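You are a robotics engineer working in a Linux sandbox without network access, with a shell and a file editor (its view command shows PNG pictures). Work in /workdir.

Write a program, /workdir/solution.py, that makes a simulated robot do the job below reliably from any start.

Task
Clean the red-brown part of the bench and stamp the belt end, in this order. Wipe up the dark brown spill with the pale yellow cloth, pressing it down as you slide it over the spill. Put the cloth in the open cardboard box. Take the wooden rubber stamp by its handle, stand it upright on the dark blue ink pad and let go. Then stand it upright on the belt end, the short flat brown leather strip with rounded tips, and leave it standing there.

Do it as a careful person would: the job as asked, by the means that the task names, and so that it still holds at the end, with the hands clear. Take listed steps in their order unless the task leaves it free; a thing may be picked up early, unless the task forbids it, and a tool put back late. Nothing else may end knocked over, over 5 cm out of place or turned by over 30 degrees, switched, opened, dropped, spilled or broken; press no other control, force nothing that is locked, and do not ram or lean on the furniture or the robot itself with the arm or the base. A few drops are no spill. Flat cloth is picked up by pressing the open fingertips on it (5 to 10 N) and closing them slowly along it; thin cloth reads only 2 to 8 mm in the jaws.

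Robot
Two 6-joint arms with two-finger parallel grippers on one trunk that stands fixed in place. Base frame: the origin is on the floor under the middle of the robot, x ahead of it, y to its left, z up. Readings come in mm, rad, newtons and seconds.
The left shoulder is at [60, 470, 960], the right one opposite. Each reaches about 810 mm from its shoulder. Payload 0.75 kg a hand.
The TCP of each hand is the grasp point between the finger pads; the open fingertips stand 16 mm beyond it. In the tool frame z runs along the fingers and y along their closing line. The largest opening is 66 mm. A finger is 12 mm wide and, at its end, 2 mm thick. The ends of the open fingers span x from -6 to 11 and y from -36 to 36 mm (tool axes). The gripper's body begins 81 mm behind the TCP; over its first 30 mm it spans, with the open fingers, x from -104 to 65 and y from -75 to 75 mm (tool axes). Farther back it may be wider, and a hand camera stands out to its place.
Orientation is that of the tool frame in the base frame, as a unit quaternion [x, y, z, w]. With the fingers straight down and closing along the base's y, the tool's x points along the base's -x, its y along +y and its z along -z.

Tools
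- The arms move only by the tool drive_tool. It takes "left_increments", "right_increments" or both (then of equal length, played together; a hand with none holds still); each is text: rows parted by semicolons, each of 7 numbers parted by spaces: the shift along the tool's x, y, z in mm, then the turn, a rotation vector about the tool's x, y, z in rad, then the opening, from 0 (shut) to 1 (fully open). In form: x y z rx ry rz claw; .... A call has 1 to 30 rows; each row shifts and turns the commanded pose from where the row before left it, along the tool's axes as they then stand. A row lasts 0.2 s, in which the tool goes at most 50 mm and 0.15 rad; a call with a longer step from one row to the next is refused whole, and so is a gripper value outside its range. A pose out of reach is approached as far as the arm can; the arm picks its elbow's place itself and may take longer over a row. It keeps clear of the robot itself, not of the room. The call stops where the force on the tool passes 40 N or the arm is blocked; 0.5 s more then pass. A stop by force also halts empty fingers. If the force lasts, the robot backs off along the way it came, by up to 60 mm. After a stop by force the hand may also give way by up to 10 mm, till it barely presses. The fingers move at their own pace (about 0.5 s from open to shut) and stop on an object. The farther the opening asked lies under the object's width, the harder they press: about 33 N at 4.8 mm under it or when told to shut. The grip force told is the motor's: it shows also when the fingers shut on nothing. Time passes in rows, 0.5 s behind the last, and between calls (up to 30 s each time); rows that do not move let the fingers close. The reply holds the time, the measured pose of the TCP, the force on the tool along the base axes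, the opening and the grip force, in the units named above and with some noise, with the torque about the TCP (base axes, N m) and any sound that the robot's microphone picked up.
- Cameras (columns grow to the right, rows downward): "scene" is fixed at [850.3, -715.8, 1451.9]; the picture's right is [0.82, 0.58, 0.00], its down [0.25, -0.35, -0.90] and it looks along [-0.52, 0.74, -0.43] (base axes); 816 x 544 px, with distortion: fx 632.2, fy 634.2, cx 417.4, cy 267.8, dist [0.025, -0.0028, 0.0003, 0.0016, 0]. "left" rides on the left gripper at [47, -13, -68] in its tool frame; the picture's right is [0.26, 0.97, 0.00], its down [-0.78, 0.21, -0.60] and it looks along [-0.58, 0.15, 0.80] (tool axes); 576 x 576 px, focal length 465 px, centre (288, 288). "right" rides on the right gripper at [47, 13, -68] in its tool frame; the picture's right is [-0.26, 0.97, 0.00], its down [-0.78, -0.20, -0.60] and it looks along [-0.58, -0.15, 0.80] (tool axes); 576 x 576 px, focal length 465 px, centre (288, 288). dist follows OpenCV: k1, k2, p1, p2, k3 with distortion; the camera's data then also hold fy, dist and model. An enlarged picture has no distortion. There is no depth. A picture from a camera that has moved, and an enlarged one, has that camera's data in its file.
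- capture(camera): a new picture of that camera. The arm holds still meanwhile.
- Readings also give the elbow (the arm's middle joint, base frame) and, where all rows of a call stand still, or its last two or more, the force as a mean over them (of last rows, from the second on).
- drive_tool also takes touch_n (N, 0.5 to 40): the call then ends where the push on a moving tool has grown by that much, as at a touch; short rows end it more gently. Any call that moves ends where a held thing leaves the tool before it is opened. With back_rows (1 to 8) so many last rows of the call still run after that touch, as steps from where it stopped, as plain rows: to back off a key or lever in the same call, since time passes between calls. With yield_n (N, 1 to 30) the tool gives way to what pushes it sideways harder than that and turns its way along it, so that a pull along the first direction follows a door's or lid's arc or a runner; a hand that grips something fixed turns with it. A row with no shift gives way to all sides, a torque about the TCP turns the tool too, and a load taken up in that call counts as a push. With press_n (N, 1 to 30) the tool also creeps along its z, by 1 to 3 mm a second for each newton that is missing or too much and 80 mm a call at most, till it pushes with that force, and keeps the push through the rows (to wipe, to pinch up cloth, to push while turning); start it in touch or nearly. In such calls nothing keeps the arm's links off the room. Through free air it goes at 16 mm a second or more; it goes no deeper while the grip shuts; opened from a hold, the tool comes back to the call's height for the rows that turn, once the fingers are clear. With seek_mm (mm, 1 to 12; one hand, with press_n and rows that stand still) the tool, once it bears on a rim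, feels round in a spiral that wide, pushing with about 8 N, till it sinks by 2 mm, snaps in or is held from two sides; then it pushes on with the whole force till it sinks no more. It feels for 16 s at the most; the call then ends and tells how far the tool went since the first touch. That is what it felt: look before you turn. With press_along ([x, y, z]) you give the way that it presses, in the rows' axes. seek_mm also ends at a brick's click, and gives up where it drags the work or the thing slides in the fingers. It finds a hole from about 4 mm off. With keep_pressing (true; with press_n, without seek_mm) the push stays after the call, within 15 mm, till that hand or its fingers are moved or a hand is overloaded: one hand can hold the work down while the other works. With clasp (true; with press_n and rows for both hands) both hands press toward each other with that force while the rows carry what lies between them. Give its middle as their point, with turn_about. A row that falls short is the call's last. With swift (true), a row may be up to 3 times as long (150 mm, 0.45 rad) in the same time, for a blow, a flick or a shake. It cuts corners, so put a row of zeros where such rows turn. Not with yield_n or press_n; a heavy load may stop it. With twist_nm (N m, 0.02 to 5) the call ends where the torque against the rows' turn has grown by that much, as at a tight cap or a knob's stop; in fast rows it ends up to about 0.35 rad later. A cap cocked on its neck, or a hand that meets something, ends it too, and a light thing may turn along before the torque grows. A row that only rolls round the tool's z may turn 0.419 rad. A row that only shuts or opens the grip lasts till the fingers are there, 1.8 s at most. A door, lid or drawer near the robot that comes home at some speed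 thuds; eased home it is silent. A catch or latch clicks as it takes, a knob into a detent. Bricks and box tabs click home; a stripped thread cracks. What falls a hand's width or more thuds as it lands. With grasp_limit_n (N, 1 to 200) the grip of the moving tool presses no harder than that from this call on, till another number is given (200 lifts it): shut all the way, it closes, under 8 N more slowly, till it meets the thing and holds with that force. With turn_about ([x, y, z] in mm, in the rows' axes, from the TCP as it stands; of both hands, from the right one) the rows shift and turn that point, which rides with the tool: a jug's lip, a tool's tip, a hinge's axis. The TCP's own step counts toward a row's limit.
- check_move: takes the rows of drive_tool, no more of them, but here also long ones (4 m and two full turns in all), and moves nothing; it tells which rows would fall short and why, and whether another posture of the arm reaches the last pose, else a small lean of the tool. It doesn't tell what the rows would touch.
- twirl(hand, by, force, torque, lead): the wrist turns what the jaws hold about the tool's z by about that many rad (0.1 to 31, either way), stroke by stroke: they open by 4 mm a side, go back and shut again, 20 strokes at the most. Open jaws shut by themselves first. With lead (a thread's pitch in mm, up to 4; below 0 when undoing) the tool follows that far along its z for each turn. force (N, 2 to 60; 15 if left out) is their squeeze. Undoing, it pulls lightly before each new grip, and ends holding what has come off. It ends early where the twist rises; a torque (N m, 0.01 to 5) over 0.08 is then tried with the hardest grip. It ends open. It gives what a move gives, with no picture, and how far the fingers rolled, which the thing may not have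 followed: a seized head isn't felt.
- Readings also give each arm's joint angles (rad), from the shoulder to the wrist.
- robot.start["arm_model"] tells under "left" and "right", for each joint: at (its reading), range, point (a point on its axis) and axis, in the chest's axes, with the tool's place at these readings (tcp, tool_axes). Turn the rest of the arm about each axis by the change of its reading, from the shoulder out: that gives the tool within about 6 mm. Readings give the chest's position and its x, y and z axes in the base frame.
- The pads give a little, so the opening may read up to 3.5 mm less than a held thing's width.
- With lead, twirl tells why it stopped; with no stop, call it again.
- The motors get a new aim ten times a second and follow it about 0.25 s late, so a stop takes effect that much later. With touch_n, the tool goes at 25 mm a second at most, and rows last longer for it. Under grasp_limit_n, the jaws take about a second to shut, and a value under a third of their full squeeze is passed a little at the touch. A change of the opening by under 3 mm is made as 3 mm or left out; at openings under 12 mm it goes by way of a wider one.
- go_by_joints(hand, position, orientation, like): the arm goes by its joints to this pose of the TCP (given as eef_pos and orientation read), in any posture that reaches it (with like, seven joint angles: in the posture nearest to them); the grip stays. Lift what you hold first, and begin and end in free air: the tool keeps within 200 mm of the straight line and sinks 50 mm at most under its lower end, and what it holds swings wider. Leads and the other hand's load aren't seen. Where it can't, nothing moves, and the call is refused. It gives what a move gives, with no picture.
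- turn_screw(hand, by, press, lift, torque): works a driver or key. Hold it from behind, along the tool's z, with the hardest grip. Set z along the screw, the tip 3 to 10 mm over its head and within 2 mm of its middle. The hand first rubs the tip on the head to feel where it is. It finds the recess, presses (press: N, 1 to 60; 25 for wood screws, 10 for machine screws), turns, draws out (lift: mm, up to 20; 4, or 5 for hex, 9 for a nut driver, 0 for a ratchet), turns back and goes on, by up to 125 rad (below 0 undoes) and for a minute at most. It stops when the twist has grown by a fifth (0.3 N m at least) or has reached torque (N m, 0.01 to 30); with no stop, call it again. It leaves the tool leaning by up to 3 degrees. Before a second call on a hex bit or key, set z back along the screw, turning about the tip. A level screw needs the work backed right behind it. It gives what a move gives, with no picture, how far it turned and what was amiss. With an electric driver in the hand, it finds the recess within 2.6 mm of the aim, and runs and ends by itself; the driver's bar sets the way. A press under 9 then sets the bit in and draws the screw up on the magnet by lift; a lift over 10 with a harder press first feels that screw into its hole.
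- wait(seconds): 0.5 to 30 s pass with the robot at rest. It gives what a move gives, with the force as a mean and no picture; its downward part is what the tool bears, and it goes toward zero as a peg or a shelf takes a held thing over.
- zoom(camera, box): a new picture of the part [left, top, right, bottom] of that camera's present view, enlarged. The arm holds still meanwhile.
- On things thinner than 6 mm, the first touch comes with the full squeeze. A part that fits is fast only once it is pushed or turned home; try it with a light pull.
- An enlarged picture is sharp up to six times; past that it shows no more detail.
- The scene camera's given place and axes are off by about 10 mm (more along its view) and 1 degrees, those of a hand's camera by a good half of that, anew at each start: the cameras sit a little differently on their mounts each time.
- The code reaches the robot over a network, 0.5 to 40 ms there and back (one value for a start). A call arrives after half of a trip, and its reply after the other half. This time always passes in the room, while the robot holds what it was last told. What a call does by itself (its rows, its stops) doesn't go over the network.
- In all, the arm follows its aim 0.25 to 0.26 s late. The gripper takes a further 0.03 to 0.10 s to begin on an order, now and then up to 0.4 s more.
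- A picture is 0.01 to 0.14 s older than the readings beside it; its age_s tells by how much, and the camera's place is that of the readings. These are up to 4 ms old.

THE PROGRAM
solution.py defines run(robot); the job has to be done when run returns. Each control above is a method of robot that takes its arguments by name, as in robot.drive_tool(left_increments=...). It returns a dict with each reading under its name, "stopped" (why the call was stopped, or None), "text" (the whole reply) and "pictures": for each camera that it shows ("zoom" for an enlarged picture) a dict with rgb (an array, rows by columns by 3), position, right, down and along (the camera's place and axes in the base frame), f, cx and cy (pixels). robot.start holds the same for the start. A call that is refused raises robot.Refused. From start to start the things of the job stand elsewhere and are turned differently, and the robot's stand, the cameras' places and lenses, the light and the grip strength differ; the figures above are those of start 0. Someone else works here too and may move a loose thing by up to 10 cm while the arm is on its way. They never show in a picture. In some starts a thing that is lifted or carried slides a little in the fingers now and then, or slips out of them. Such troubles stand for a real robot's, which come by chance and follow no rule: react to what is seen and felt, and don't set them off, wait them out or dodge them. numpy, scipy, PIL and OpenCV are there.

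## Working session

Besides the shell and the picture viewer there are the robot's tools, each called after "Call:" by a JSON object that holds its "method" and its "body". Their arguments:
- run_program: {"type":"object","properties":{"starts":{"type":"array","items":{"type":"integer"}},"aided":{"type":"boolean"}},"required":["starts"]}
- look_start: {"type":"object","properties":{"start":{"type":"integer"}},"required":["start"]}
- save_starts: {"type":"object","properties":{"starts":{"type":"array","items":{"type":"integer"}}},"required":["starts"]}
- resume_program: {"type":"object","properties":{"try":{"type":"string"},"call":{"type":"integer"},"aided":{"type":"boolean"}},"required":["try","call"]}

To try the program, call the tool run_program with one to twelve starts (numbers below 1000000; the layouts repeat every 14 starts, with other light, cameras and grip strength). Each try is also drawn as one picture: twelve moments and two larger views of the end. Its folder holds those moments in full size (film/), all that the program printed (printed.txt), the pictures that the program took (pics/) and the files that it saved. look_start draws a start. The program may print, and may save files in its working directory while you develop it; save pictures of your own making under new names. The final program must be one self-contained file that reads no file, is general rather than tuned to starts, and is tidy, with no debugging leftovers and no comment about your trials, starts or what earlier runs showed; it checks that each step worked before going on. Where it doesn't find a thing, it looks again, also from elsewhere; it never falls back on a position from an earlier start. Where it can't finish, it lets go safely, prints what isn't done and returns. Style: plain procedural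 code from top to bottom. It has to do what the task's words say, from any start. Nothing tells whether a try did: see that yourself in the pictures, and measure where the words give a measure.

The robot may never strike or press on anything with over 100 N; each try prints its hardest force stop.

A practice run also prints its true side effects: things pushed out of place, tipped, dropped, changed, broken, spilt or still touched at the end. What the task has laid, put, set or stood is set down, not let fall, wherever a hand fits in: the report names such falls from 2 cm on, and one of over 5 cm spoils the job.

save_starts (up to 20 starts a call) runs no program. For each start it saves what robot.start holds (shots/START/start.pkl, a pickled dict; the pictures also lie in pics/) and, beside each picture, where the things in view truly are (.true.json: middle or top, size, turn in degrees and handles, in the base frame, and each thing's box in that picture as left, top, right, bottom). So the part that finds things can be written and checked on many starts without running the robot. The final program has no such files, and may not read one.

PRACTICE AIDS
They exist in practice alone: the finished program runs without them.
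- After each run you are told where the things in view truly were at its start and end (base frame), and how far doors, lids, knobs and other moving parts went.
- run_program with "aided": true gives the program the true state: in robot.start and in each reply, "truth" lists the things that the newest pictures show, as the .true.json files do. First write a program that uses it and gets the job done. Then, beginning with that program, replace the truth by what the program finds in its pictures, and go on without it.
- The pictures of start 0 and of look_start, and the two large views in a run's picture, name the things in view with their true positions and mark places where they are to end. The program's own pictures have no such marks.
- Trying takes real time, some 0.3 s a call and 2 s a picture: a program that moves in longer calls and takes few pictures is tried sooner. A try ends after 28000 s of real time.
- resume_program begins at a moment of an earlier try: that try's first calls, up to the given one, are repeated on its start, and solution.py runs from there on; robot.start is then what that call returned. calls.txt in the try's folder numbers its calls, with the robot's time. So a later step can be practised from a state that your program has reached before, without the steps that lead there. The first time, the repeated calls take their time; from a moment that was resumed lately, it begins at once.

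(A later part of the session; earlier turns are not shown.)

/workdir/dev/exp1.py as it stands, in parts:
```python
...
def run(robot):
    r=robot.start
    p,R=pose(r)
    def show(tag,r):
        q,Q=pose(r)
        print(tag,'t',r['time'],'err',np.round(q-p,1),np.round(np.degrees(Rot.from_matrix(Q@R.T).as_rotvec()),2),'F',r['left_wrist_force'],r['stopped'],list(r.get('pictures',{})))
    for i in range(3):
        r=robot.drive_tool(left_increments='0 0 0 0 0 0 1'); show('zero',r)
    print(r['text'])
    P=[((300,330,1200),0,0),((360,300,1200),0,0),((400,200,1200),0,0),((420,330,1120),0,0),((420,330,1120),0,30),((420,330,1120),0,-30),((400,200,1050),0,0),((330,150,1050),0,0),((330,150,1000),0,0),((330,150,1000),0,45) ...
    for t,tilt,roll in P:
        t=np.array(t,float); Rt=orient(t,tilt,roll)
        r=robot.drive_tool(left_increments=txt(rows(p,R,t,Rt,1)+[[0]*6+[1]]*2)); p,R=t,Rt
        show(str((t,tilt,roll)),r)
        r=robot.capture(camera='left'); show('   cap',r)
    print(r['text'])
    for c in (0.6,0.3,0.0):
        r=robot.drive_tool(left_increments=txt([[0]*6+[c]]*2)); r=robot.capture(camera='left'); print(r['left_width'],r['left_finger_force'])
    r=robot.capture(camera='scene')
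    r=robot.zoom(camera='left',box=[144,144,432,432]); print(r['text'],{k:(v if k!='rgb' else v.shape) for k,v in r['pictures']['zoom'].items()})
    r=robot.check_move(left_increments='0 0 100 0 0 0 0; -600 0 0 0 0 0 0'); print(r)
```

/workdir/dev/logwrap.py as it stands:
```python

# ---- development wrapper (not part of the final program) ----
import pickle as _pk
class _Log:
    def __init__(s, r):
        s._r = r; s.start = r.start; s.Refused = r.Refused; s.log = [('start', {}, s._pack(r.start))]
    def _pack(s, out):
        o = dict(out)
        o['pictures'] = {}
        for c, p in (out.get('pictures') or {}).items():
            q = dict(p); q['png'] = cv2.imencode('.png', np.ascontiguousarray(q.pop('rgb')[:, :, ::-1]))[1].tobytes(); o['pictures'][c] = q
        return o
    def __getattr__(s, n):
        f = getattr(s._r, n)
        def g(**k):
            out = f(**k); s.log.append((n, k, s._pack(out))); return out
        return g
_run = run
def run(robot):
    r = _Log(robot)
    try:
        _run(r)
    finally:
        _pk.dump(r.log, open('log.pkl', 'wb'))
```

Call:
{"method": "run_program", "body": {"starts": [0,1], "aided": true}}

```text
start 0: the program crashed; ended at 4 s after 5 calls; force stops 0; side effects: none; picture: runs/002_start0/film.png
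truly, at the start (base frame, mm): polishing cloth middle [736.0, 224.0, 886.0], its own corners [[636.0, 221.0, 886.0], [737.0, 128.0, 886.0], [833.0, 226.0, 888.0], [732.0, 319.0, 886.0]], 100% lying open; offcut box middle [536.0, -48.0, 920.0], turned 6.0 degrees; rubber stamp middle [542.0, 310.0, 924.0], turned 172.0 degrees; ink pad middle [452.0, 128.0, 892.0], turned 24.0 degrees; belt end blank middle [361.0, 78.0, 887.0], turned -45.0 degrees; small leather offcut middle [489.0, -21.0, 890.0], turned 23.0 degrees
truly, at the end (base frame, mm): polishing cloth middle [736.0, 224.0, 886.0], its own corners [[636.0, 221.0, 886.0], [737.0, 128.0, 886.0], [833.0, 226.0, 888.0], [732.0, 319.0, 886.0]], 100% lying open; offcut box middle [536.0, -48.0, 920.0], turned 6.0 degrees; rubber stamp middle [542.0, 310.0, 924.0], turned 172.0 degrees; ink pad middle [452.0, 128.0, 892.0], turned 24.0 degrees; belt end blank middle [361.0, 78.0, 887.0], turned -45.0 degrees
zero t 0.8 err [0.1 0.  0. ] [0. 0. 0.] F [-0.5, -1.3, 1.3] None []
zero t 1.6 err [0.1 0.  0. ] [0. 0. 0.] F [0.0, -1.0, 2.0] None []
zero t 2.3 err [ 0.1  0.  -0.1] [0. 0. 0.] F [-0.9, -0.9, 1.1] None []
time: 2.3
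left_eef_pos: [280.9, 216.8, 1142.5]
left_orientation: [0.0, 1.0, 0.004, -0.002]
left_wrist_force: [-0.9, -0.9, 1.1]
left_mean force: [0.37, -0.99, 1.43]
left_wrist_torque: [0.22, 0.06, 0.04]
left_width: 66.0
left_finger_force: 0.1
left_joint angles: [0.853, -0.037, 0.0, 1.335, 0.0, 1.85, 0.852]
left_elbow: [91.8, 433.0, 1261.7]
right_eef_pos: [300.8, -470.8, 1158.5]
right_orientation: [0.0, 1.0, -0.002, -0.003]
right_wrist_force: [0.6, 0.0, 1.2]
right_mean force: [0.65, 0.34, 0.76]
right_wrist_torque: [0.11, 0.06, 0.0]
right_width: 66.0
right_finger_force: 0.2
right_joint angles: [0.0, -0.335, 0.0, 1.583, -0.003, 1.901, -0.003]
right_elbow: [17.1, -470.0, 1263.1]
left joints allow a turn about the tool's z of: [3.84, -2.094]
chest position: [-0.1, -0.1, 960.1]
chest axes: [[1.0, 0.0, 0.0], [0.0, 1.0, 0.0], [0.0, 0.0, 1.0]]
(array([ 300.,  330., 1200.]), 0, 0) t 4.2 err [ 3.4 -3.7 -6.6] [0.52 1.05 0.24] F [2.3, -3.0, -5.6] None []
Traceback (most recent call last):
  File "solution.py", line 58, in run
    _run(r)
    ~~~~^^^
  File "solution.py", line 30, in run
    r=robot.capture(camera='left'); show('   cap',r)
                                    ~~~~^^^^^^^^^^^^
  File "solution.py", line 20, in show
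    q,Q=pose(r)
        ~~~~^^^
  File "solution.py", line 4, in pose
    def pose(r): return np.array(r['left_eef_pos']), Rot.from_quat(r['left_orientation']).as_matrix()
                                 ~^^^^^^^^^^^^^^^^
KeyError: 'left_eef_pos'

start 1: the program crashed; ended at 4 s after 5 calls; force stops 0; side effects: none; picture: runs/002_start1/film.png
truly, at the start (base frame, mm): polishing cloth middle [701.0, 259.0, 886.0], its own corners [[600.0, 256.0, 886.0], [702.0, 163.0, 886.0], [798.0, 261.0, 888.0], [697.0, 354.0, 886.0]], 100% lying open; offcut box middle [466.0, -12.0, 920.0], turned 35.0 degrees; rubber stamp middle [576.0, 348.0, 924.0], turned 41.0 degrees; ink pad middle [392.0, 206.0, 892.0], turned -70.0 degrees; belt end blank middle [325.0, 113.0, 887.0], turned -45.0 degrees
truly, at the end (base frame, mm): polishing cloth middle [701.0, 259.0, 886.0], its own corners [[600.0, 256.0, 886.0], [702.0, 163.0, 886.0], [798.0, 261.0, 888.0], [697.0, 354.0, 886.0]], 100% lying open; offcut box middle [466.0, -12.0, 920.0], turned 35.0 degrees; rubber stamp middle [576.0, 348.0, 924.0], turned 41.0 degrees; ink pad middle [392.0, 206.0, 892.0], turned -70.0 degrees; belt end blank middle [325.0, 113.0, 887.0], turned -45.0 degrees
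zero t 0.8 err [ 0.  -0.1  0. ] [-0.    0.   -0.11] F [1.6, -2.7, 3.0] None []
zero t 1.5 err [ 0.  -0.1  0. ] [-0.    0.   -0.11] F [1.9, -1.6, 3.7] None []
zero t 2.2 err [ 0.  -0.1 -0.1] [-0.    0.   -0.11] F [1.0, -1.8, 2.7] None []
time: 2.2
left_eef_pos: [276.7, 221.5, 1171.7]
left_orientation: [0.001, 1.0, 0.003, -0.003]
left_wrist_force: [1.0, -1.8, 2.7]
left_mean force: [0.92, -1.6, 2.93]
left_wrist_torque: [0.3, 0.1, 0.06]
left_width: 66.0
left_finger_force: 0.0
left_joint angles: [0.853, -0.024, 0.0, 1.218, 0.0, 1.955, 0.852]
left_elbow: [94.1, 431.0, 1261.0]
right_eef_pos: [300.3, -470.6, 1158.5]
right_orientation: [0.0, 1.0, -0.001, -0.002]
right_wrist_force: [-0.5, 1.0, -1.2]
right_mean force: [-0.64, 0.86, -1.08]
right_wrist_torque: [-0.01, -0.25, -0.02]
right_width: 66.0
right_finger_force: 0.1
right_joint angles: [0.0, -0.337, 0.0, 1.583, -0.002, 1.901, -0.003]
right_elbow: [17.1, -469.9, 1263.2]
left joints allow a turn about the tool's z of: [3.84, -2.094]
chest position: [-0.1, -0.1, 960.1]
chest axes: [[1.0, 0.0, 0.0], [0.0, 1.0, 0.0], [0.0, 0.0, 1.0]]
(array([ 300.,  330., 1200.]), 0, 0) t 4.2 err [ 2.6 -2.6 -1.8] [ 0.01  0.47 -0.01] F [10.3, -7.5, 9.3] None []
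Traceback (most recent call last):
  File "solution.py", line 58, in run
    _run(r)
    ~~~~^^^
  File "solution.py", line 30, in run
    r=robot.capture(camera='left'); show('   cap',r)
                                    ~~~~^^^^^^^^^^^^
  File "solution.py", line 20, in show
    q,Q=pose(r)
        ~~~~^^^
  File "solution.py", line 4, in pose
    def pose(r): return np.array(r['left_eef_pos']), Rot.from_quat(r['left_orientation']).as_matrix()
                                 ~^^^^^^^^^^^^^^^^
KeyError: 'left_eef_pos'
```

```bash
cd /workdir; sed -i "s/r=robot.capture(camera='left'); show('   cap',r)/c=robot.capture(camera='left'); r=robot.wait(seconds=0.5); show('   wait',r)/; s/r=robot.capture(camera='left'); print(r\['left_width'\]/c=robot.capture(camera='left'); print(c['text'], r['left_width']/" dev/exp1.py; cat dev/exp1.py dev/logwrap.py > solution.py
```

```text
(no output)
```

Call:
{"method": "run_program", "body": {"starts": [0,1]}}

```text
start 0: the program ran to its end; ended at 81 s after 78 calls; force stops 0; side effects: none; picture: runs/003_start0/film.png
truly, at the start (base frame, mm): polishing cloth middle [736.0, 224.0, 886.0], its own corners [[636.0, 221.0, 886.0], [737.0, 128.0, 886.0], [833.0, 226.0, 888.0], [732.0, 319.0, 886.0]], 100% lying open; offcut box middle [536.0, -48.0, 920.0], turned 6.0 degrees; rubber stamp middle [542.0, 310.0, 924.0], turned 172.0 degrees; ink pad middle [452.0, 128.0, 892.0], turned 24.0 degrees; belt end blank middle [361.0, 78.0, 887.0], turned -45.0 degrees; small leather offcut middle [489.0, -21.0, 890.0], turned 23.0 degrees
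truly, at the end (base frame, mm): polishing cloth middle [736.0, 224.0, 886.0], its own corners [[636.0, 221.0, 886.0], [737.0, 128.0, 886.0], [833.0, 226.0, 888.0], [732.0, 319.0, 886.0]], 100% lying open; offcut box middle [536.0, -48.0, 920.0], turned 6.0 degrees; rubber stamp middle [542.0, 310.0, 924.0], turned 172.0 degrees; ink pad middle [452.0, 128.0, 892.0], turned 24.0 degrees; belt end blank middle [361.0, 78.0, 887.0], turned -45.0 degrees
truly, parts that move: rotary tool switch slides from 0 (shut) to 7 (open) mm: 0 at the start, 0 to 0 on the way, 0 at the end; sanding drum turns from 0 (shut) to 360 (open) degrees: 0 at the start, 0 to 0 on the way, 0 at the end
.3] None []
(array([690., 240., 980.]), 38, 0) t 61.9 err [-19.1  45.7  -5.5] [-0.39  0.54  2.73] F [-19.4, 5.2, -2.0] None []
   wait t 63.0 err [-18.6  45.8  -5.1] [-0.45  0.44  2.85] F [-19.3, 5.9, -1.7] None []
(array([ 500.,   50., 1060.]), 30, 0) t 65.9 err [ -3.1  39.3 -22.3] [0.93 1.28 3.31] F [-0.8, 0.8, -8.5] None []
   wait t 67.0 err [ -2.9  39.2 -21.7] [0.93 1.28 3.31] F [1.0, 1.0, -7.0] None []
(array([ 520.,  -20., 1040.]), 40, 0) t 68.5 err [-2.2 43.1 -0.5] [-0.06  0.23  3.27] F [-15.3, 16.2, -5.0] None []
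   wait t 69.7 err [-2.1 42.9 -0.3] [-0.06  0.23  3.27] F [-13.9, 14.7, -4.4] None []
(array([ 400.,  200., 1050.]), 0, 0) t 72.4 err [-10.6  29.9 -11.3] [0.3  0.87 3.18] F [13.7, -11.8, 3.0] None []
   wait t 73.5 err [-10.6  30.2 -11.1] [0.26 0.76 3.18] F [14.0, -11.0, 3.0] None []
(array([ 300.,  330., 1200.]), 0, 0) t 76.0 err [-17.3  27.7  -8.4] [-0.1   0.5   3.07] F [1.4, -2.2, -6.5] None []
   wait t 77.1 err [-17.3  27.8  -8.1] [-0.1   0.5   3.07] F [2.5, -2.2, -5.7] None []
time: 77.1
left_eef_pos: [282.7, 357.8, 1191.9]
left_orientation: [0.235, 0.972, -0.002, -0.004]
left_wrist_force: [2.5, -2.2, -5.7]
left_mean force: [1.84, -2.57, -6.7]
left_wrist_torque: [-0.16, -0.37, 0.04]
left_width: 66.0
left_finger_force: 0.1
left_joint angles: [0.461, -0.265, 0.0, 1.4, 0.007, 2.014, -0.012]
left_elbow: [41.1, 478.9, 1264.9]
right_eef_pos: [300.9, -470.9, 1158.4]
right_orientation: [0.0, 1.0, -0.003, -0.003]
right_wrist_force: [0.3, 0.7, -0.1]
right_mean force: [0.07, 0.15, -0.01]
right_wrist_torque: [0.05, -0.01, 0.01]
right_width: 66.0
right_finger_force: 0.1
right_joint angles: [0.0, -0.337, 0.0, 1.585, -0.005, 1.899, -0.002]
right_elbow: [17.1, -470.0, 1263.1]
chest position: [-0.1, -0.1, 960.1]
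chest axes: [[1.0, 0.0, 0.0], [0.0, 1.0, 0.0], [0.0, 0.0, 1.0]]
taken 40.0 0.1
taken 20.0 0.2
taken 0.0 25.8
2.00 times; it has an f, cx and cy of its own {'position': array([ 234.5,  369.7, 1261.6]), 'right': array([ 0.2113,  0.9773, -0.0082]), 'down': array([ 0.7915, -0.1662,  0.5882]), 'along': array([ 0.5735, -0.1308, -0.8087]), 'f': 929.2, 'cx': 288.0, 'cy': 288.0, 'age_s': 0.022, 'rgb': (576, 576, 3)}
{'stopped': None, 'text': 'left hand would fall short: row 2 (row 2: the arm is stretched; short by 343.0 mm and 0.0 rad; no clear posture reaches the last pose from here)', 'left hand would fall short': 'row 2 (row 2: the arm is stretched; short by 343.0 mm and 0.0 rad; no clear posture reaches the last pose from here)', 'pictures': {}}

start 1: the program ran to its end; ended at 80 s after 78 calls; force stops 0; side effects: none; picture: runs/003_start1/film.png
truly, at the start (base frame, mm): polishing cloth middle [701.0, 259.0, 886.0], its own corners [[600.0, 256.0, 886.0], [702.0, 163.0, 886.0], [798.0, 261.0, 888.0], [697.0, 354.0, 886.0]], 100% lying open; offcut box middle [466.0, -12.0, 920.0], turned 35.0 degrees; rubber stamp middle [576.0, 348.0, 924.0], turned 41.0 degrees; ink pad middle [392.0, 206.0, 892.0], turned -70.0 degrees; belt end blank middle [325.0, 113.0, 887.0], turned -45.0 degrees
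truly, at the end (base frame, mm): polishing cloth middle [701.0, 259.0, 886.0], its own corners [[600.0, 256.0, 886.0], [702.0, 163.0, 886.0], [798.0, 261.0, 888.0], [697.0, 354.0, 886.0]], 100% lying open; offcut box middle [466.0, -12.0, 920.0], turned 35.0 degrees; rubber stamp middle [576.0, 348.0, 924.0], turned 41.0 degrees; ink pad middle [392.0, 206.0, 892.0], turned -70.0 degrees; belt end blank middle [325.0, 113.0, 887.0], turned -45.0 degrees
truly, parts that move: sanding drum turns from 0 (shut) to 360 (open) degrees: 0 at the start, 0 to 0 on the way, 0 at the end; rotary tool switch slides from 0 (shut) to 7 (open) mm: 0 at the start, 0 to 0 on the way, 0 at the end
8, 0) t 61.4 err [-20.6  54.3  -3.9] [-0.29  0.52  3.13] F [-20.1, 5.0, -2.7] None []
   wait t 62.5 err [-20.4  54.4  -3.7] [-0.29  0.52  3.13] F [-19.0, 4.6, -1.9] None []
(array([ 500.,   50., 1060.]), 30, 0) t 65.4 err [ -6.   46.1 -25.1] [1.36 1.41 3.79] F [1.1, 0.2, -7.5] None []
   wait t 66.5 err [ -6.   45.8 -24.8] [1.35 1.29 3.7 ] F [2.1, 0.3, -7.0] None []
(array([ 520.,  -20., 1040.]), 40, 0) t 68.0 err [-3.8 49.8 -2.7] [0.42 0.34 3.56] F [-15.8, 16.1, -4.3] None []
   wait t 69.1 err [-3.5 49.5 -2. ] [0.42 0.34 3.56] F [-14.1, 15.6, -4.7] None []
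(array([ 400.,  200., 1050.]), 0, 0) t 71.8 err [-14.5  36.2 -11.9] [0.41 0.83 3.29] F [8.7, -6.5, -0.5] None []
   wait t 72.9 err [-14.6  36.4 -11.8] [0.41 0.83 3.29] F [8.6, -6.9, -0.9] None []
(array([ 300.,  330., 1200.]), 0, 0) t 75.5 err [-21.1  32.7  -7.6] [0.16 1.03 3.18] F [1.1, -1.3, -8.2] None []
   wait t 76.5 err [-21.2  32.7  -7.3] [0.13 0.92 3.18] F [1.0, -1.6, -6.6] None []
time: 76.5
left_eef_pos: [278.8, 362.7, 1192.7]
left_orientation: [0.234, 0.972, -0.001, -0.008]
left_wrist_force: [1.0, -1.6, -6.6]
left_mean force: [0.55, -1.91, -7.9]
left_wrist_torque: [-0.18, -0.35, 0.0]
left_width: 66.0
left_finger_force: 0.0
left_joint angles: [0.452, -0.276, 0.0, 1.407, 0.005, 2.026, -0.019]
left_elbow: [38.1, 480.9, 1265.1]
right_eef_pos: [300.0, -470.9, 1158.4]
right_orientation: [0.0, 1.0, -0.001, -0.003]
right_wrist_force: [0.8, 0.4, -0.5]
right_mean force: [-0.2, -0.16, 0.03]
right_wrist_torque: [-0.01, -0.01, 0.01]
right_width: 66.0
right_finger_force: 0.0
right_joint angles: [-0.002, -0.335, 0.0, 1.583, -0.002, 1.902, -0.003]
right_elbow: [17.1, -469.9, 1263.2]
chest position: [-0.1, -0.1, 960.1]
chest axes: [[1.0, 0.0, 0.0], [0.0, 1.0, 0.0], [0.0, 0.0, 1.0]]
taken 40.0 0.0
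taken 20.0 0.0
taken 0.0 25.8
2.00 times; it has an f, cx and cy of its own {'position': array([ 230.9,  373.3, 1262.3]), 'right': array([ 2.119e-01,  9.773e-01, -9.000e-04]), 'down': array([ 0.7923, -0.1713,  0.5856]), 'along': array([ 0.5721, -0.1248, -0.8106]), 'f': 929.2, 'cx': 288.0, 'cy': 288.0, 'age_s': 0.025, 'rgb': (576, 576, 3)}
{'stopped': None, 'text': 'left hand would fall short: row 2 (row 2: joint 5 at its end (1 is at the shoulder); short by 340.0 mm and 0.0 rad; no clear posture reaches the last pose from here)', 'left hand would fall short': 'row 2 (row 2: joint 5 at its end (1 is at the shoulder); short by 340.0 mm and 0.0 rad; no clear posture reaches the last pose from here)', 'pictures': {}}
```

```bash
cd /workdir; ls runs/003_start0 runs/003_start0/pics | head -30; grep -v '^ *wait' runs/003_start0/printed.txt | grep err
```

```text
runs/003_start0:
calls.txt
film
film.png
log.pkl
pics
printed.txt
solution.py

runs/003_start0/pics:
000_left.json
000_left.png
000_right.json
000_right.png
000_scene.json
000_scene.png
005_left.json
005_left.png
009_left.json
009_left.png
012_left.json
012_left.png
016_left.json
016_left.png
019_left.json
019_left.png
023_left.json
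023_left.png
026_left.json
026_left.png
zero t 0.8 err [0.1 0.  0. ] [0. 0. 0.] F [-0.5, -1.3, 1.3] None []
zero t 1.5 err [0.1 0.  0. ] [0. 0. 0.] F [0.0, -1.0, 2.0] None []
zero t 2.3 err [ 0.1  0.  -0.1] [0. 0. 0.] F [-0.9, -0.9, 1.1] None []
(array([ 300.,  330., 1200.]), 0, 0) t 4.2 err [ 2.9 -3.1 -6.2] [ 0.27  1.   -0.12] F [0.2, -1.8, -8.2] None []
(array([ 360.,  300., 1200.]), 0, 0) t 6.9 err [-1.5 -0.6  1.3] [-0.5  -0.1  -0.37] F [-12.7, 6.6, -14.7] None []
(array([ 400.,  200., 1200.]), 0, 0) t 9.1 err [-13.3  35.   -0.1] [-0.81 -0.57  3.29] F [-17.7, 13.3, -23.2] None []
(array([ 420.,  330., 1120.]), 0, 0) t 12.3 err [-17.6  33.7  -9.7] [-0.24  1.21  2.83] F [17.1, -6.7, 9.0] None []
(array([ 420.,  330., 1120.]), 0, 30) t 15.4 err [-17.6  33.9  -9.6] [-0.22  1.12  3.2 ] F [4.9, -2.8, -1.8] None []
(array([ 420.,  330., 1120.]), 0, -30) t 19.2 err [-17.7  34.1  -8.8] [-0.31  1.01  2.73] F [1.9, -0.8, -4.3] None []
(array([ 400.,  200., 1050.]), 0, 0) t 22.7 err [-13.6  36.2   0.2] [-0.51 -0.07  3.54] F [-8.0, 7.4, -1.7] None []
(array([ 330.,  150., 1050.]), 0, 0) t 25.3 err [ -5.9  28.5 -11. ] [0.65 0.58 3.18] F [9.6, -9.6, 0.6] None []
(array([ 330.,  150., 1000.]), 0, 0) t 27.7 err [-8.5 29.9 -4.1] [0.2  0.16 3.33] F [8.2, -7.5, 3.9] None []
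(array([ 330.,  150., 1000.]), 0, 45) t 31.2 err [-9.5 29.5 -4.2] [0.33 0.15 3.22] F [3.4, -3.1, 0.7] None []
(array([ 330.,  150., 1000.]), 0, -45) t 36.0 err [-9.6 29.4 -4.2] [0.35 0.1  2.78] F [3.5, -2.3, 0.7] None []
(array([ 330.,  150., 1000.]), 0, 90) t 42.0 err [-10.   28.7  -4.4] [0.18 0.19 3.38] F [2.0, -4.2, 0.7] None []
(array([ 450.,  200., 1020.]), 0, 0) t 47.3 err [-14.9  35.7  -1.9] [-0.57 -0.3   2.54] F [-15.3, 8.6, -6.1] None []
(array([ 450.,  200., 1020.]), -15, 0) t 49.9 err [-14.5  35.4  -1.1] [-0.73 -0.44  2.8 ] F [-17.7, 12.0, -7.3] None []
(array([ 450.,  200., 1020.]), 15, 0) t 53.0 err [-12.5  34.6 -13.1] [0.63 1.32 2.87] F [15.5, -10.0, 2.5] None []
(array([ 520.,  300., 1030.]), 0, 0) t 56.0 err [-20.1  36.1  -2.3] [-0.74 -0.22  2.9 ] F [-18.0, 4.8, -7.4] None []
(array([ 600.,  250., 1030.]), 30, 0) t 59.0 err [-14.5  46.1 -14.2] [-0.17  1.4   3.34] F [16.6, -4.1, 3.9] None []
(array([690., 240., 980.]), 38, 0) t 61.9 err [-19.1  45.7  -5.5] [-0.39  0.54  2.73] F [-19.4, 5.2, -2.0] None []
(array([ 500.,   50., 1060.]), 30, 0) t 65.9 err [ -3.1  39.3 -22.3] [0.93 1.28 3.31] F [-0.8, 0.8, -8.5] None []
(array([ 520.,  -20., 1040.]), 40, 0) t 68.5 err [-2.2 43.1 -0.5] [-0.06  0.23  3.27] F [-15.3, 16.2, -5.0] None []
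(array([ 400.,  200., 1050.]), 0, 0) t 72.4 err [-10.6  29.9 -11.3] [0.3  0.87 3.18] F [13.7, -11.8, 3.0] None []
(array([ 300.,  330., 1200.]), 0, 0) t 76.0 err [-17.3  27.7  -8.4] [-0.1   0.5   3.07] F [1.4, -2.2, -6.5] None []
```

```bash
cd /workdir; cat > dev/util.py <<'EOF'
import pickle,cv2,numpy as np,json,glob
from scipy.spatial.transform import Rotation as Rot
def load(run):
    log=pickle.load(open(f'/workdir/runs/{run}/log.pkl','rb'))
    for n,k,o in log:
        for c,p in o.get('pictures',{}).items():
            p['rgb']=cv2.imdecode(np.frombuffer(p.pop('png'),np.uint8),1)[:,:,::-1].copy()
    return log
def shots(log,cam='left'):
    last=None;out=[]
    for i,(n,k,o) in enumerate(log):
        if 'left_eef_pos' in o: last=o
        if cam in o.get('pictures',{}): out.append((i,o['pictures'][cam],last))
    return out
def sheet(ims,fn,cols=4,w=380,labels=None):
    o=[]
    for i,im in enumerate(ims):
        if im.ndim==2: im=np.dstack([im]*3)
        im=cv2.resize(np.ascontiguousarray(im[:,:,::-1]).astype(np.uint8),(w,int(w*ims[0].shape[0]/ims[0].shape[1])),interpolation=cv2.INTER_AREA)
        cv2.putText(im,str(labels[i] if labels else i),(4,18),0,0.6,(0,255,0),2); o.append(im)
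    while len(o)%cols: o.append(o[0]*0)
    cv2.imwrite(fn,np.vstack([np.hstack(o[i:i+cols]) for i in range(0,len(o),cols)]),[1,90])
EOF
cd dev; python3 -c "
from util import *
S=shots(load('003_start0'))
sheet([s[1]['rgb'] for s in S],'a.jpg',cols=6,w=280)
"
```

```text
(no output)
```

View /workdir/dev/a.jpg

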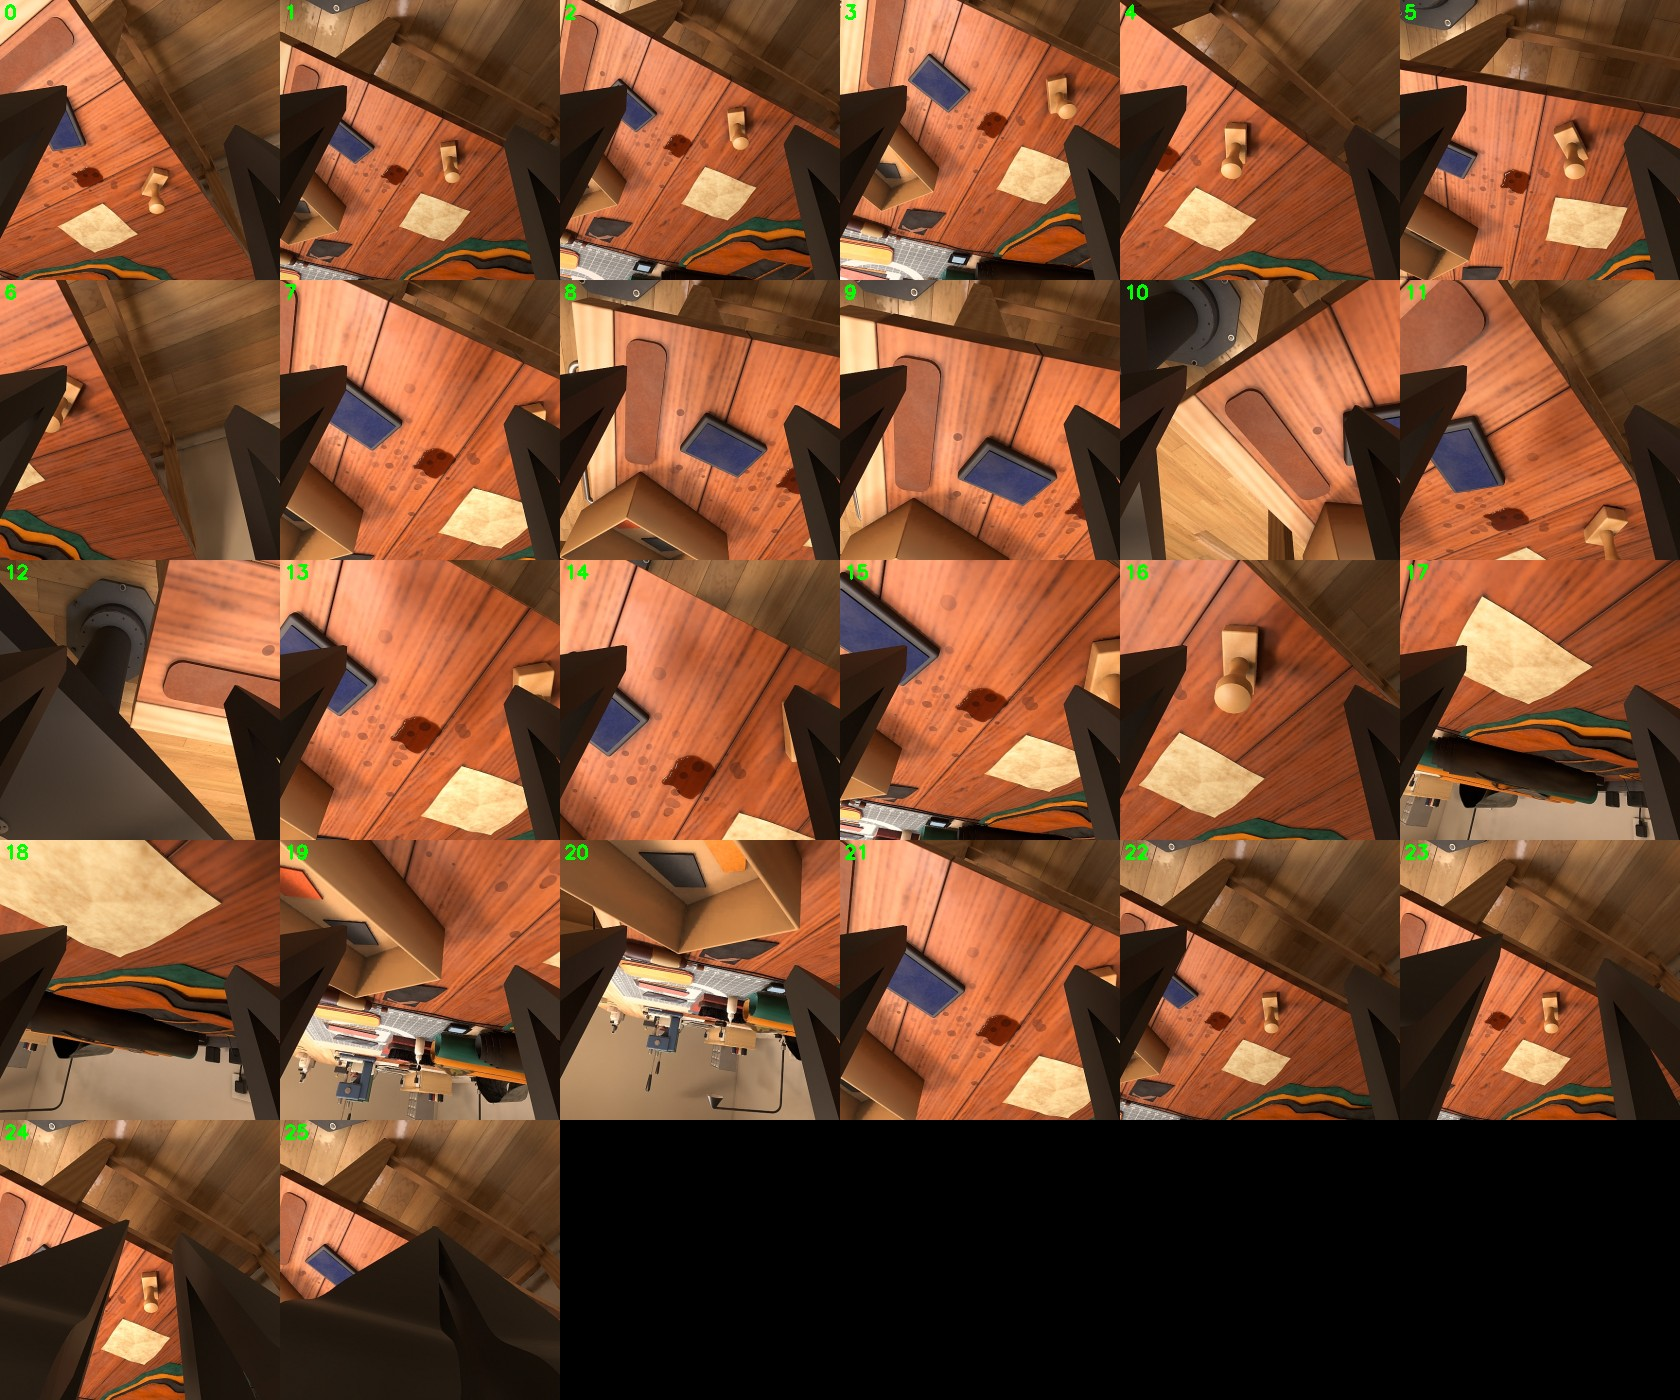

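```bash
cd /workdir/dev; cat > ba.py <<'EOF'
from util import *
from scipy.optimize import least_squares
import sys
Z=885.
def cam(p):
    R=np.array([p['right'],p['down'],p['along']]).T
    u,_,v=np.linalg.svd(R); return np.array(p['position'],float),u@v
K=np.array([[464.6,0,287.5],[0,464.6,287.5],[0,0,1]])
def Hplane(c,R,z=Z):  # plane xy -> pixel
    return K@R.T@np.array([[1,0,-c[0]],[0,1,-c[1]],[0,0,z-c[2]]])
X0,Y0,RES,W,H=230,-250,0.8,850,1000
A=np.array([[RES,0,X0],[0,RES,Y0],[0,0,1]])
def ortho(rgb,c,R,z=Z):
    M=Hplane(c,R,z)@A
    o=cv2.warpPerspective(rgb,M,(W,H),flags=cv2.INTER_CUBIC|cv2.WARP_INVERSE_MAP)
    u,v=np.meshgrid(np.arange(W),np.arange(H)); o[(M[2,0]*u+M[2,1]*v+M[2,2])<=0]=0
    return o
def back(c,R,uv,z=Z):
    d=np.c_[uv,np.ones(len(uv))]@np.linalg.inv(K).T@R.T
    return c+d*((z-c[2])/d[:,2])[:,None]
def feats(p):
    c,R=cam(p); o=ortho(p['rgb'],c,R); f=o.astype(np.float32)+1
    wood=(f[...,0]>70)&(f[...,1]/f[...,0]<0.68)&(f[...,2]/f[...,0]<0.6)
    wood=cv2.morphologyEx(wood.astype(np.uint8),cv2.MORPH_CLOSE,np.ones((7,7)))
    wood=cv2.erode(wood,np.ones((11,11)))
    g=np.log(f[...,0]+f[...,1]); g=cv2.GaussianBlur(g,(0,0),0.8)-cv2.GaussianBlur(g,(0,0),8)
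    g=np.clip(128+g*600,0,255).astype(np.uint8)
    k,d=cv2.SIFT_create(3000,contrastThreshold=0.02,edgeThreshold=12).detectAndCompute(g,wood)
    if d is None: return np.zeros((0,2)),np.zeros((0,2)),None
    xy=np.array([q.pt for q in k])*RES+[X0,Y0]
    uv=cv2.perspectiveTransform(xy[None],Hplane(c,R))[0]
    return xy,uv,d
def match(a,b):
    if a[2] is None or b[2] is None or len(a[2])<5 or len(b[2])<5: return None
    mask=(np.linalg.norm(a[0][:,None]-b[0][None],axis=2)<70).astype(np.uint8)
    m=cv2.BFMatcher().knnMatch(a[2],b[2],k=2,mask=mask)
    m=np.array([(x[0].queryIdx,x[0].trainIdx) for x in m if len(x)==2 and x[0].distance<0.8*x[1].distance])
    if len(m)<15: return None
    Hh,inl=cv2.findHomography(a[0][m[:,0]],b[0][m[:,1]],cv2.RANSAC,1.2)
    if Hh is None or inl.sum()<15: return None
    m=m[inl[:,0]>0]
    if len(m)>60: m=m[np.random.RandomState(0).choice(len(m),60,replace=False)]
    return a[1][m[:,0]],b[1][m[:,1]],int(inl.sum())
def cloth_corners(p):
    f=p['rgb'].astype(np.float32)+1
    m=((f[...,1]/f[...,0]>0.8)&(f[...,0]>130)&(f[...,2]/f[...,0]<0.8)).astype(np.uint8)
    cs,_=cv2.findContours(m,cv2.RETR_EXTERNAL,cv2.CHAIN_APPROX_NONE)
    return cs
if __name__=='__main__':
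    run=sys.argv[1]; st=int(run.split('start')[1])
    S=shots(load(run))[:23]
    F=[feats(s[1]) for s in S]; C=[cam(s[1]) for s in S]
    M={}
    for i in range(len(S)):
        for j in range(i):
            m=match(F[i],F[j])
            if m: M[i,j]=m
    print([sum(m[2] for k,m in M.items() if i in k) for i in range(len(S))])
    def cams(x): return [(c+x[6*i:6*i+3],Rot.from_rotvec(x[6*i+3:6*i+6]*0.01).as_matrix()@R) for i,(c,R) in enumerate(C)]
    def res(x):
        cs=cams(x); r=[x*0.02]
        for (i,j),(a,b,_) in M.items():
            P=back(*cs[i],a); q=(P-cs[j][0])@cs[j][1]@K.T; r.append((q[:,:2]/q[:,2:]-b).ravel())
        return np.concatenate(r)
    from scipy.sparse import lil_matrix
    n=len(S)*6; N=len(res(np.zeros(n))); Sp=lil_matrix((N,n)); Sp.setdiag(1); o=n
    for (i,j),(a,b,_) in M.items():
        Sp[o:o+2*len(a),6*i:6*i+6]=1; Sp[o:o+2*len(a),6*j:6*j+6]=1; o+=2*len(a)
    x=np.zeros(n)
    from scipy.optimize._numdiff import approx_derivative, group_columns
    g=group_columns(Sp)
    for it in range(12):
        r=res(x); J=approx_derivative(res,x,method='2-point',abs_step=1e-4,sparsity=(Sp.tocsr(),g)); w=1/(1+(r/(8 if it<4 else 1.0))**2); w[:n]=1
        x-=np.linalg.solve((J.T@J.multiply(w[:,None])).toarray(),J.T@(w*r))
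    print('rms',np.sqrt(np.mean(res(x)[n:]**2)))
    cs=cams(x)
    pickle.dump(cs,open(f'ba_{run}.pkl','wb'))
    for i,s in enumerate(S):
        Rt=Rot.from_quat(s[2]['left_orientation']).as_matrix(); pt=np.array(s[2]['left_eef_pos'])
        dR=Rot.from_rotvec(x[6*i+3:6*i+6]*0.01)
        tcp=cs[i][0]+dR.apply(pt-C[i][0])
        q=s[2]['left_joint angles']; az=Rot.from_euler('z',q[0])
        print('%2d'%i,np.round(pt),'q',np.round(np.array(q)[[0,1,3,5,6]],2),'dTCP(r,t,z)',np.round(az.apply(tcp-pt),1),'rot(r,t,z)',np.round(np.degrees(az.apply(dR.as_rotvec())),2))
    O=np.array([ortho(s[1]['rgb'],*c) for s,c in zip(S,cs)][:10]).astype(np.float32); O[O[...,0]<60]=np.nan
    cv2.imwrite('a.png',np.nan_to_num(np.nanmedian(O,0))[:,:,::-1])
EOF
time python3 ba.py 003_start1 2>/dev/null; python3 ba.py 003_start0 2>/dev/null
```

```text
[5467, 5698, 6007, 6309, 4102, 6519, 1883, 7423, 3921, 2432, 271, 5125, 170, 7238, 3767, 6983, 2061, 1089, 661, 3680, 1937, 7286, 5297]
rms 3.1294332823144115
 0 [ 277.  222. 1172.] q [ 0.85 -0.02  1.22  1.96  0.85] dTCP(r,t,z) [ 1.8  0.8 -0.2] rot(r,t,z) [ 1.28  1.35 -2.06]
 1 [ 303.  327. 1198.] q [ 0.53 -0.15  1.26  2.04  0.  ] dTCP(r,t,z) [-0.9 -3.2 -0.4] rot(r,t,z) [ 0.94  1.15 -1.97]
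 2 [ 358.  302. 1202.] q [ 0.51  0.06  1.    2.07 -0.01] dTCP(r,t,z) [-1.6 -2.3 -0.6] rot(r,t,z) [ 0.96  1.15 -1.9 ]
 3 [ 383.  242. 1202.] q [0.61 0.32 0.63 2.18 0.  ] dTCP(r,t,z) [-0.7 -0.7 -0.8] rot(r,t,z) [ 0.9   1.18 -1.79]
 4 [ 400.  369. 1113.] q [ 0.28  0.01  1.39  1.76 -0.03] dTCP(r,t,z) [-4.4 -2.3  0.4] rot(r,t,z) [ 1.02  1.15 -2.25]
 5 [ 399.  369. 1113.] q [ 0.28  0.    1.39  1.76 -0.55] dTCP(r,t,z) [-3.8 -3.   0.2] rot(r,t,z) [ 0.78  1.18 -2.22]
 6 [ 399.  369. 1113.] q [0.28 0.   1.39 1.76 0.49] dTCP(r,t,z) [-5.2 -2.   0.1] rot(r,t,z) [ 1.27  1.2  -2.24]
 7 [ 384.  240. 1051.] q [0.61 0.12 1.45 1.57 0.01] dTCP(r,t,z) [0.2 0.3 0.3] rot(r,t,z) [ 1.09  1.14 -2.44]
 8 [ 320.  185. 1042.] q [0.83 0.1  1.51 1.56 0.02] dTCP(r,t,z) [3.  1.9 0.8] rot(r,t,z) [ 0.93  1.2  -2.47]
 9 [ 320.  185. 1001.] q [0.83 0.1  1.64 1.4  0.02] dTCP(r,t,z) [3.1 2.1 1. ] rot(r,t,z) [ 1.    1.17 -2.64]
10 [ 319.  184. 1000.] q [ 0.84  0.1   1.64  1.39 -0.76] dTCP(r,t,z) [ 3.3 -0.8 -0.5] rot(r,t,z) [ 1.42  0.71 -2.57]
11 [318. 185. 998.] q [0.84 0.1  1.66 1.38 0.8 ] dTCP(r,t,z) [1.9 1.9 0.8] rot(r,t,z) [ 1.37  1.36 -2.63]
12 [318. 185. 998.] q [ 0.84  0.1   1.65  1.39 -1.54] dTCP(r,t,z) [ 0.7 -3.7 -1. ] rot(r,t,z) [ 1.87  0.04 -2.01]
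13 [ 433.  242. 1019.] q [ 0.55  0.26  1.35  1.52 -0.  ] dTCP(r,t,z) [-0.7  0.7  0.7] rot(r,t,z) [ 1.1   1.17 -2.48]
14 [ 434.  242. 1019.] q [ 0.55  0.46  1.07  1.86 -0.  ] dTCP(r,t,z) [-0.4  0.5  1.6] rot(r,t,z) [ 0.13  1.12 -2.27]
15 [ 435.  241. 1008.] q [0.55 0.12 1.61 1.17 0.  ] dTCP(r,t,z) [-1.   0.5 -0.5] rot(r,t,z) [ 1.95  1.18 -2.52]
16 [ 497.  343. 1029.] q [ 0.28  0.33  1.22  1.58 -0.02] dTCP(r,t,z) [-5.1 -0.3  0.5] rot(r,t,z) [ 1.11  1.1  -2.42]
17 [ 584.  302. 1021.] q [ 0.3   0.33  1.33  0.97 -0.02] dTCP(r,t,z) [-4.8  1.7 -1.7] rot(r,t,z) [ 2.91  1.14 -2.07]
18 [669. 294. 976.] q [ 0.28  0.58  1.13  0.77 -0.03] dTCP(r,t,z) [-5.8  3.4 -3. ] rot(r,t,z) [ 3.4   0.93 -1.99]
19 [ 494.   96. 1035.] q [0.71 0.43 1.13 1.09 0.02] dTCP(r,t,z) [ 0.2  4.5 -2.1] rot(r,t,z) [ 2.83  1.22 -1.98]
20 [ 516.   30. 1037.] q [0.77 0.55 1.   0.91 0.02] dTCP(r,t,z) [ 0.8  6.  -2.8] rot(r,t,z) [ 3.43  1.23 -1.55]
21 [ 386.  236. 1038.] q [0.62 0.15 1.45 1.56 0.01] dTCP(r,t,z) [0.5 0.6 0.6] rot(r,t,z) [ 1.    1.17 -2.45]
22 [ 279.  363. 1192.] q [ 0.45 -0.28  1.41  2.03 -0.02] dTCP(r,t,z) [-1.6 -4.5  0.1] rot(r,t,z) [ 0.9   1.14 -1.97]
[6915, 7521, 8139, 7798, 6605, 8461, 3689, 9456, 5793, 4320, 661, 6684, 223, 9005, 5530, 8615, 4171, 2532, 1050, 3782, 613, 8755, 7548]
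rms 2.1531681412785595
 0 [ 281.  217. 1143.] q [ 0.85 -0.04  1.34  1.85  0.85] dTCP(r,t,z) [ 0.9 -2.  -1.5] rot(r,t,z) [-0.7   0.94 -1.08]
 1 [ 303.  327. 1194.] q [ 0.53 -0.15  1.28  2.03  0.  ] dTCP(r,t,z) [-4.9 -3.8 -0.5] rot(r,t,z) [-1.    1.59 -1.07]
 2 [ 358.  299. 1201.] q [ 0.52  0.07  0.99  2.08 -0.  ] dTCP(r,t,z) [-3.5 -2.7 -0.4] rot(r,t,z) [-0.91  1.58 -1.09]
 3 [ 387.  235. 1200.] q [0.62 0.34 0.6  2.18 0.01] dTCP(r,t,z) [-2.3 -2.2 -0.6] rot(r,t,z) [-0.88  1.61 -1.1 ]
 4 [ 402.  364. 1110.] q [ 0.3   0.02  1.37  1.76 -0.02] dTCP(r,t,z) [-4.5 -1.6 -2.3] rot(r,t,z) [-0.94  1.62 -1.08]
 5 [ 402.  364. 1110.] q [ 0.3   0.02  1.38  1.76 -0.54] dTCP(r,t,z) [-6.4 -1.3 -2.1] rot(r,t,z) [-0.79  2.   -1.1 ]
 6 [ 402.  364. 1111.] q [0.3  0.02 1.38 1.76 0.5 ] dTCP(r,t,z) [-2.7 -1.2 -2.4] rot(r,t,z) [-0.85  1.19 -1.1 ]
 7 [ 386.  236. 1050.] q [0.62 0.14 1.43 1.57 0.01] dTCP(r,t,z) [-2.  -2.2 -3. ] rot(r,t,z) [-0.9   1.56 -1.11]
 8 [ 324.  178. 1039.] q [0.83 0.13 1.48 1.55 0.02] dTCP(r,t,z) [-1.2 -2.5 -3.4] rot(r,t,z) [-0.99  1.56 -1.08]
 9 [322. 180. 996.] q [0.84 0.13 1.63 1.4  0.02] dTCP(r,t,z) [-1.  -3.1 -3.8] rot(r,t,z) [-0.97  1.56 -1.1 ]
10 [320. 180. 996.] q [ 0.84  0.13  1.63  1.4  -0.76] dTCP(r,t,z) [-4.1 -3.4 -4.8] rot(r,t,z) [ 0.04  1.86 -0.93]
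11 [320. 179. 996.] q [0.84 0.13 1.63 1.39 0.8 ] dTCP(r,t,z) [ 1.5 -1.6 -4.2] rot(r,t,z) [-0.75  0.98 -1.1 ]
12 [320. 179. 996.] q [ 0.84  0.12  1.63  1.39 -1.54] dTCP(r,t,z) [-6.8 -2.9 -6.1] rot(r,t,z) [ 1.34  1.31 -0.42]
13 [ 435.  236. 1018.] q [ 0.56  0.28  1.34  1.52 -0.01] dTCP(r,t,z) [-1.7 -1.5 -3.7] rot(r,t,z) [-0.9   1.59 -1.12]
14 [ 436.  235. 1019.] q [ 0.56  0.48  1.04  1.87 -0.  ] dTCP(r,t,z) [-2.9 -1.3 -1.9] rot(r,t,z) [-1.38  1.59 -0.84]
15 [ 438.  235. 1007.] q [0.56 0.14 1.59 1.18 0.  ] dTCP(r,t,z) [ 0.1 -1.4 -5.4] rot(r,t,z) [-0.42  1.58 -1.26]
16 [ 500.  336. 1028.] q [ 0.29  0.35  1.2   1.58 -0.01] dTCP(r,t,z) [-2.5 -0.3 -3.6] rot(r,t,z) [-0.86  1.58 -1.13]
17 [ 586.  296. 1016.] q [ 0.31  0.35  1.32  0.97 -0.02] dTCP(r,t,z) [ 3.   1.4 -6.4] rot(r,t,z) [ 0.16  1.59 -1.3 ]
18 [671. 286. 974.] q [ 0.29  0.6   1.1   0.78 -0.02] dTCP(r,t,z) [ 5.9  2.8 -7.4] rot(r,t,z) [ 0.57  1.58 -1.28]
19 [ 497.   89. 1038.] q [0.72 0.45 1.08 1.11 0.01] dTCP(r,t,z) [ 5.6  0.8 -5.4] rot(r,t,z) [ 0.13  1.6  -1.27]
20 [ 518.   23. 1040.] q [0.78 0.57 0.96 0.92 0.02] dTCP(r,t,z) [ 8.9  1.3 -4.9] rot(r,t,z) [ 0.54  1.66 -1.13]
21 [ 389.  230. 1039.] q [0.63 0.18 1.42 1.56 0.01] dTCP(r,t,z) [-1.9 -2.  -3.8] rot(r,t,z) [-0.97  1.58 -1.09]
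22 [ 283.  358. 1192.] q [ 0.46 -0.26  1.4   2.01 -0.01] dTCP(r,t,z) [-5.8 -4.3 -0.8] rot(r,t,z) [-0.94  1.59 -1.08]
real	0m22.915s
user	0m24.275s
sys	0m1.080s
```

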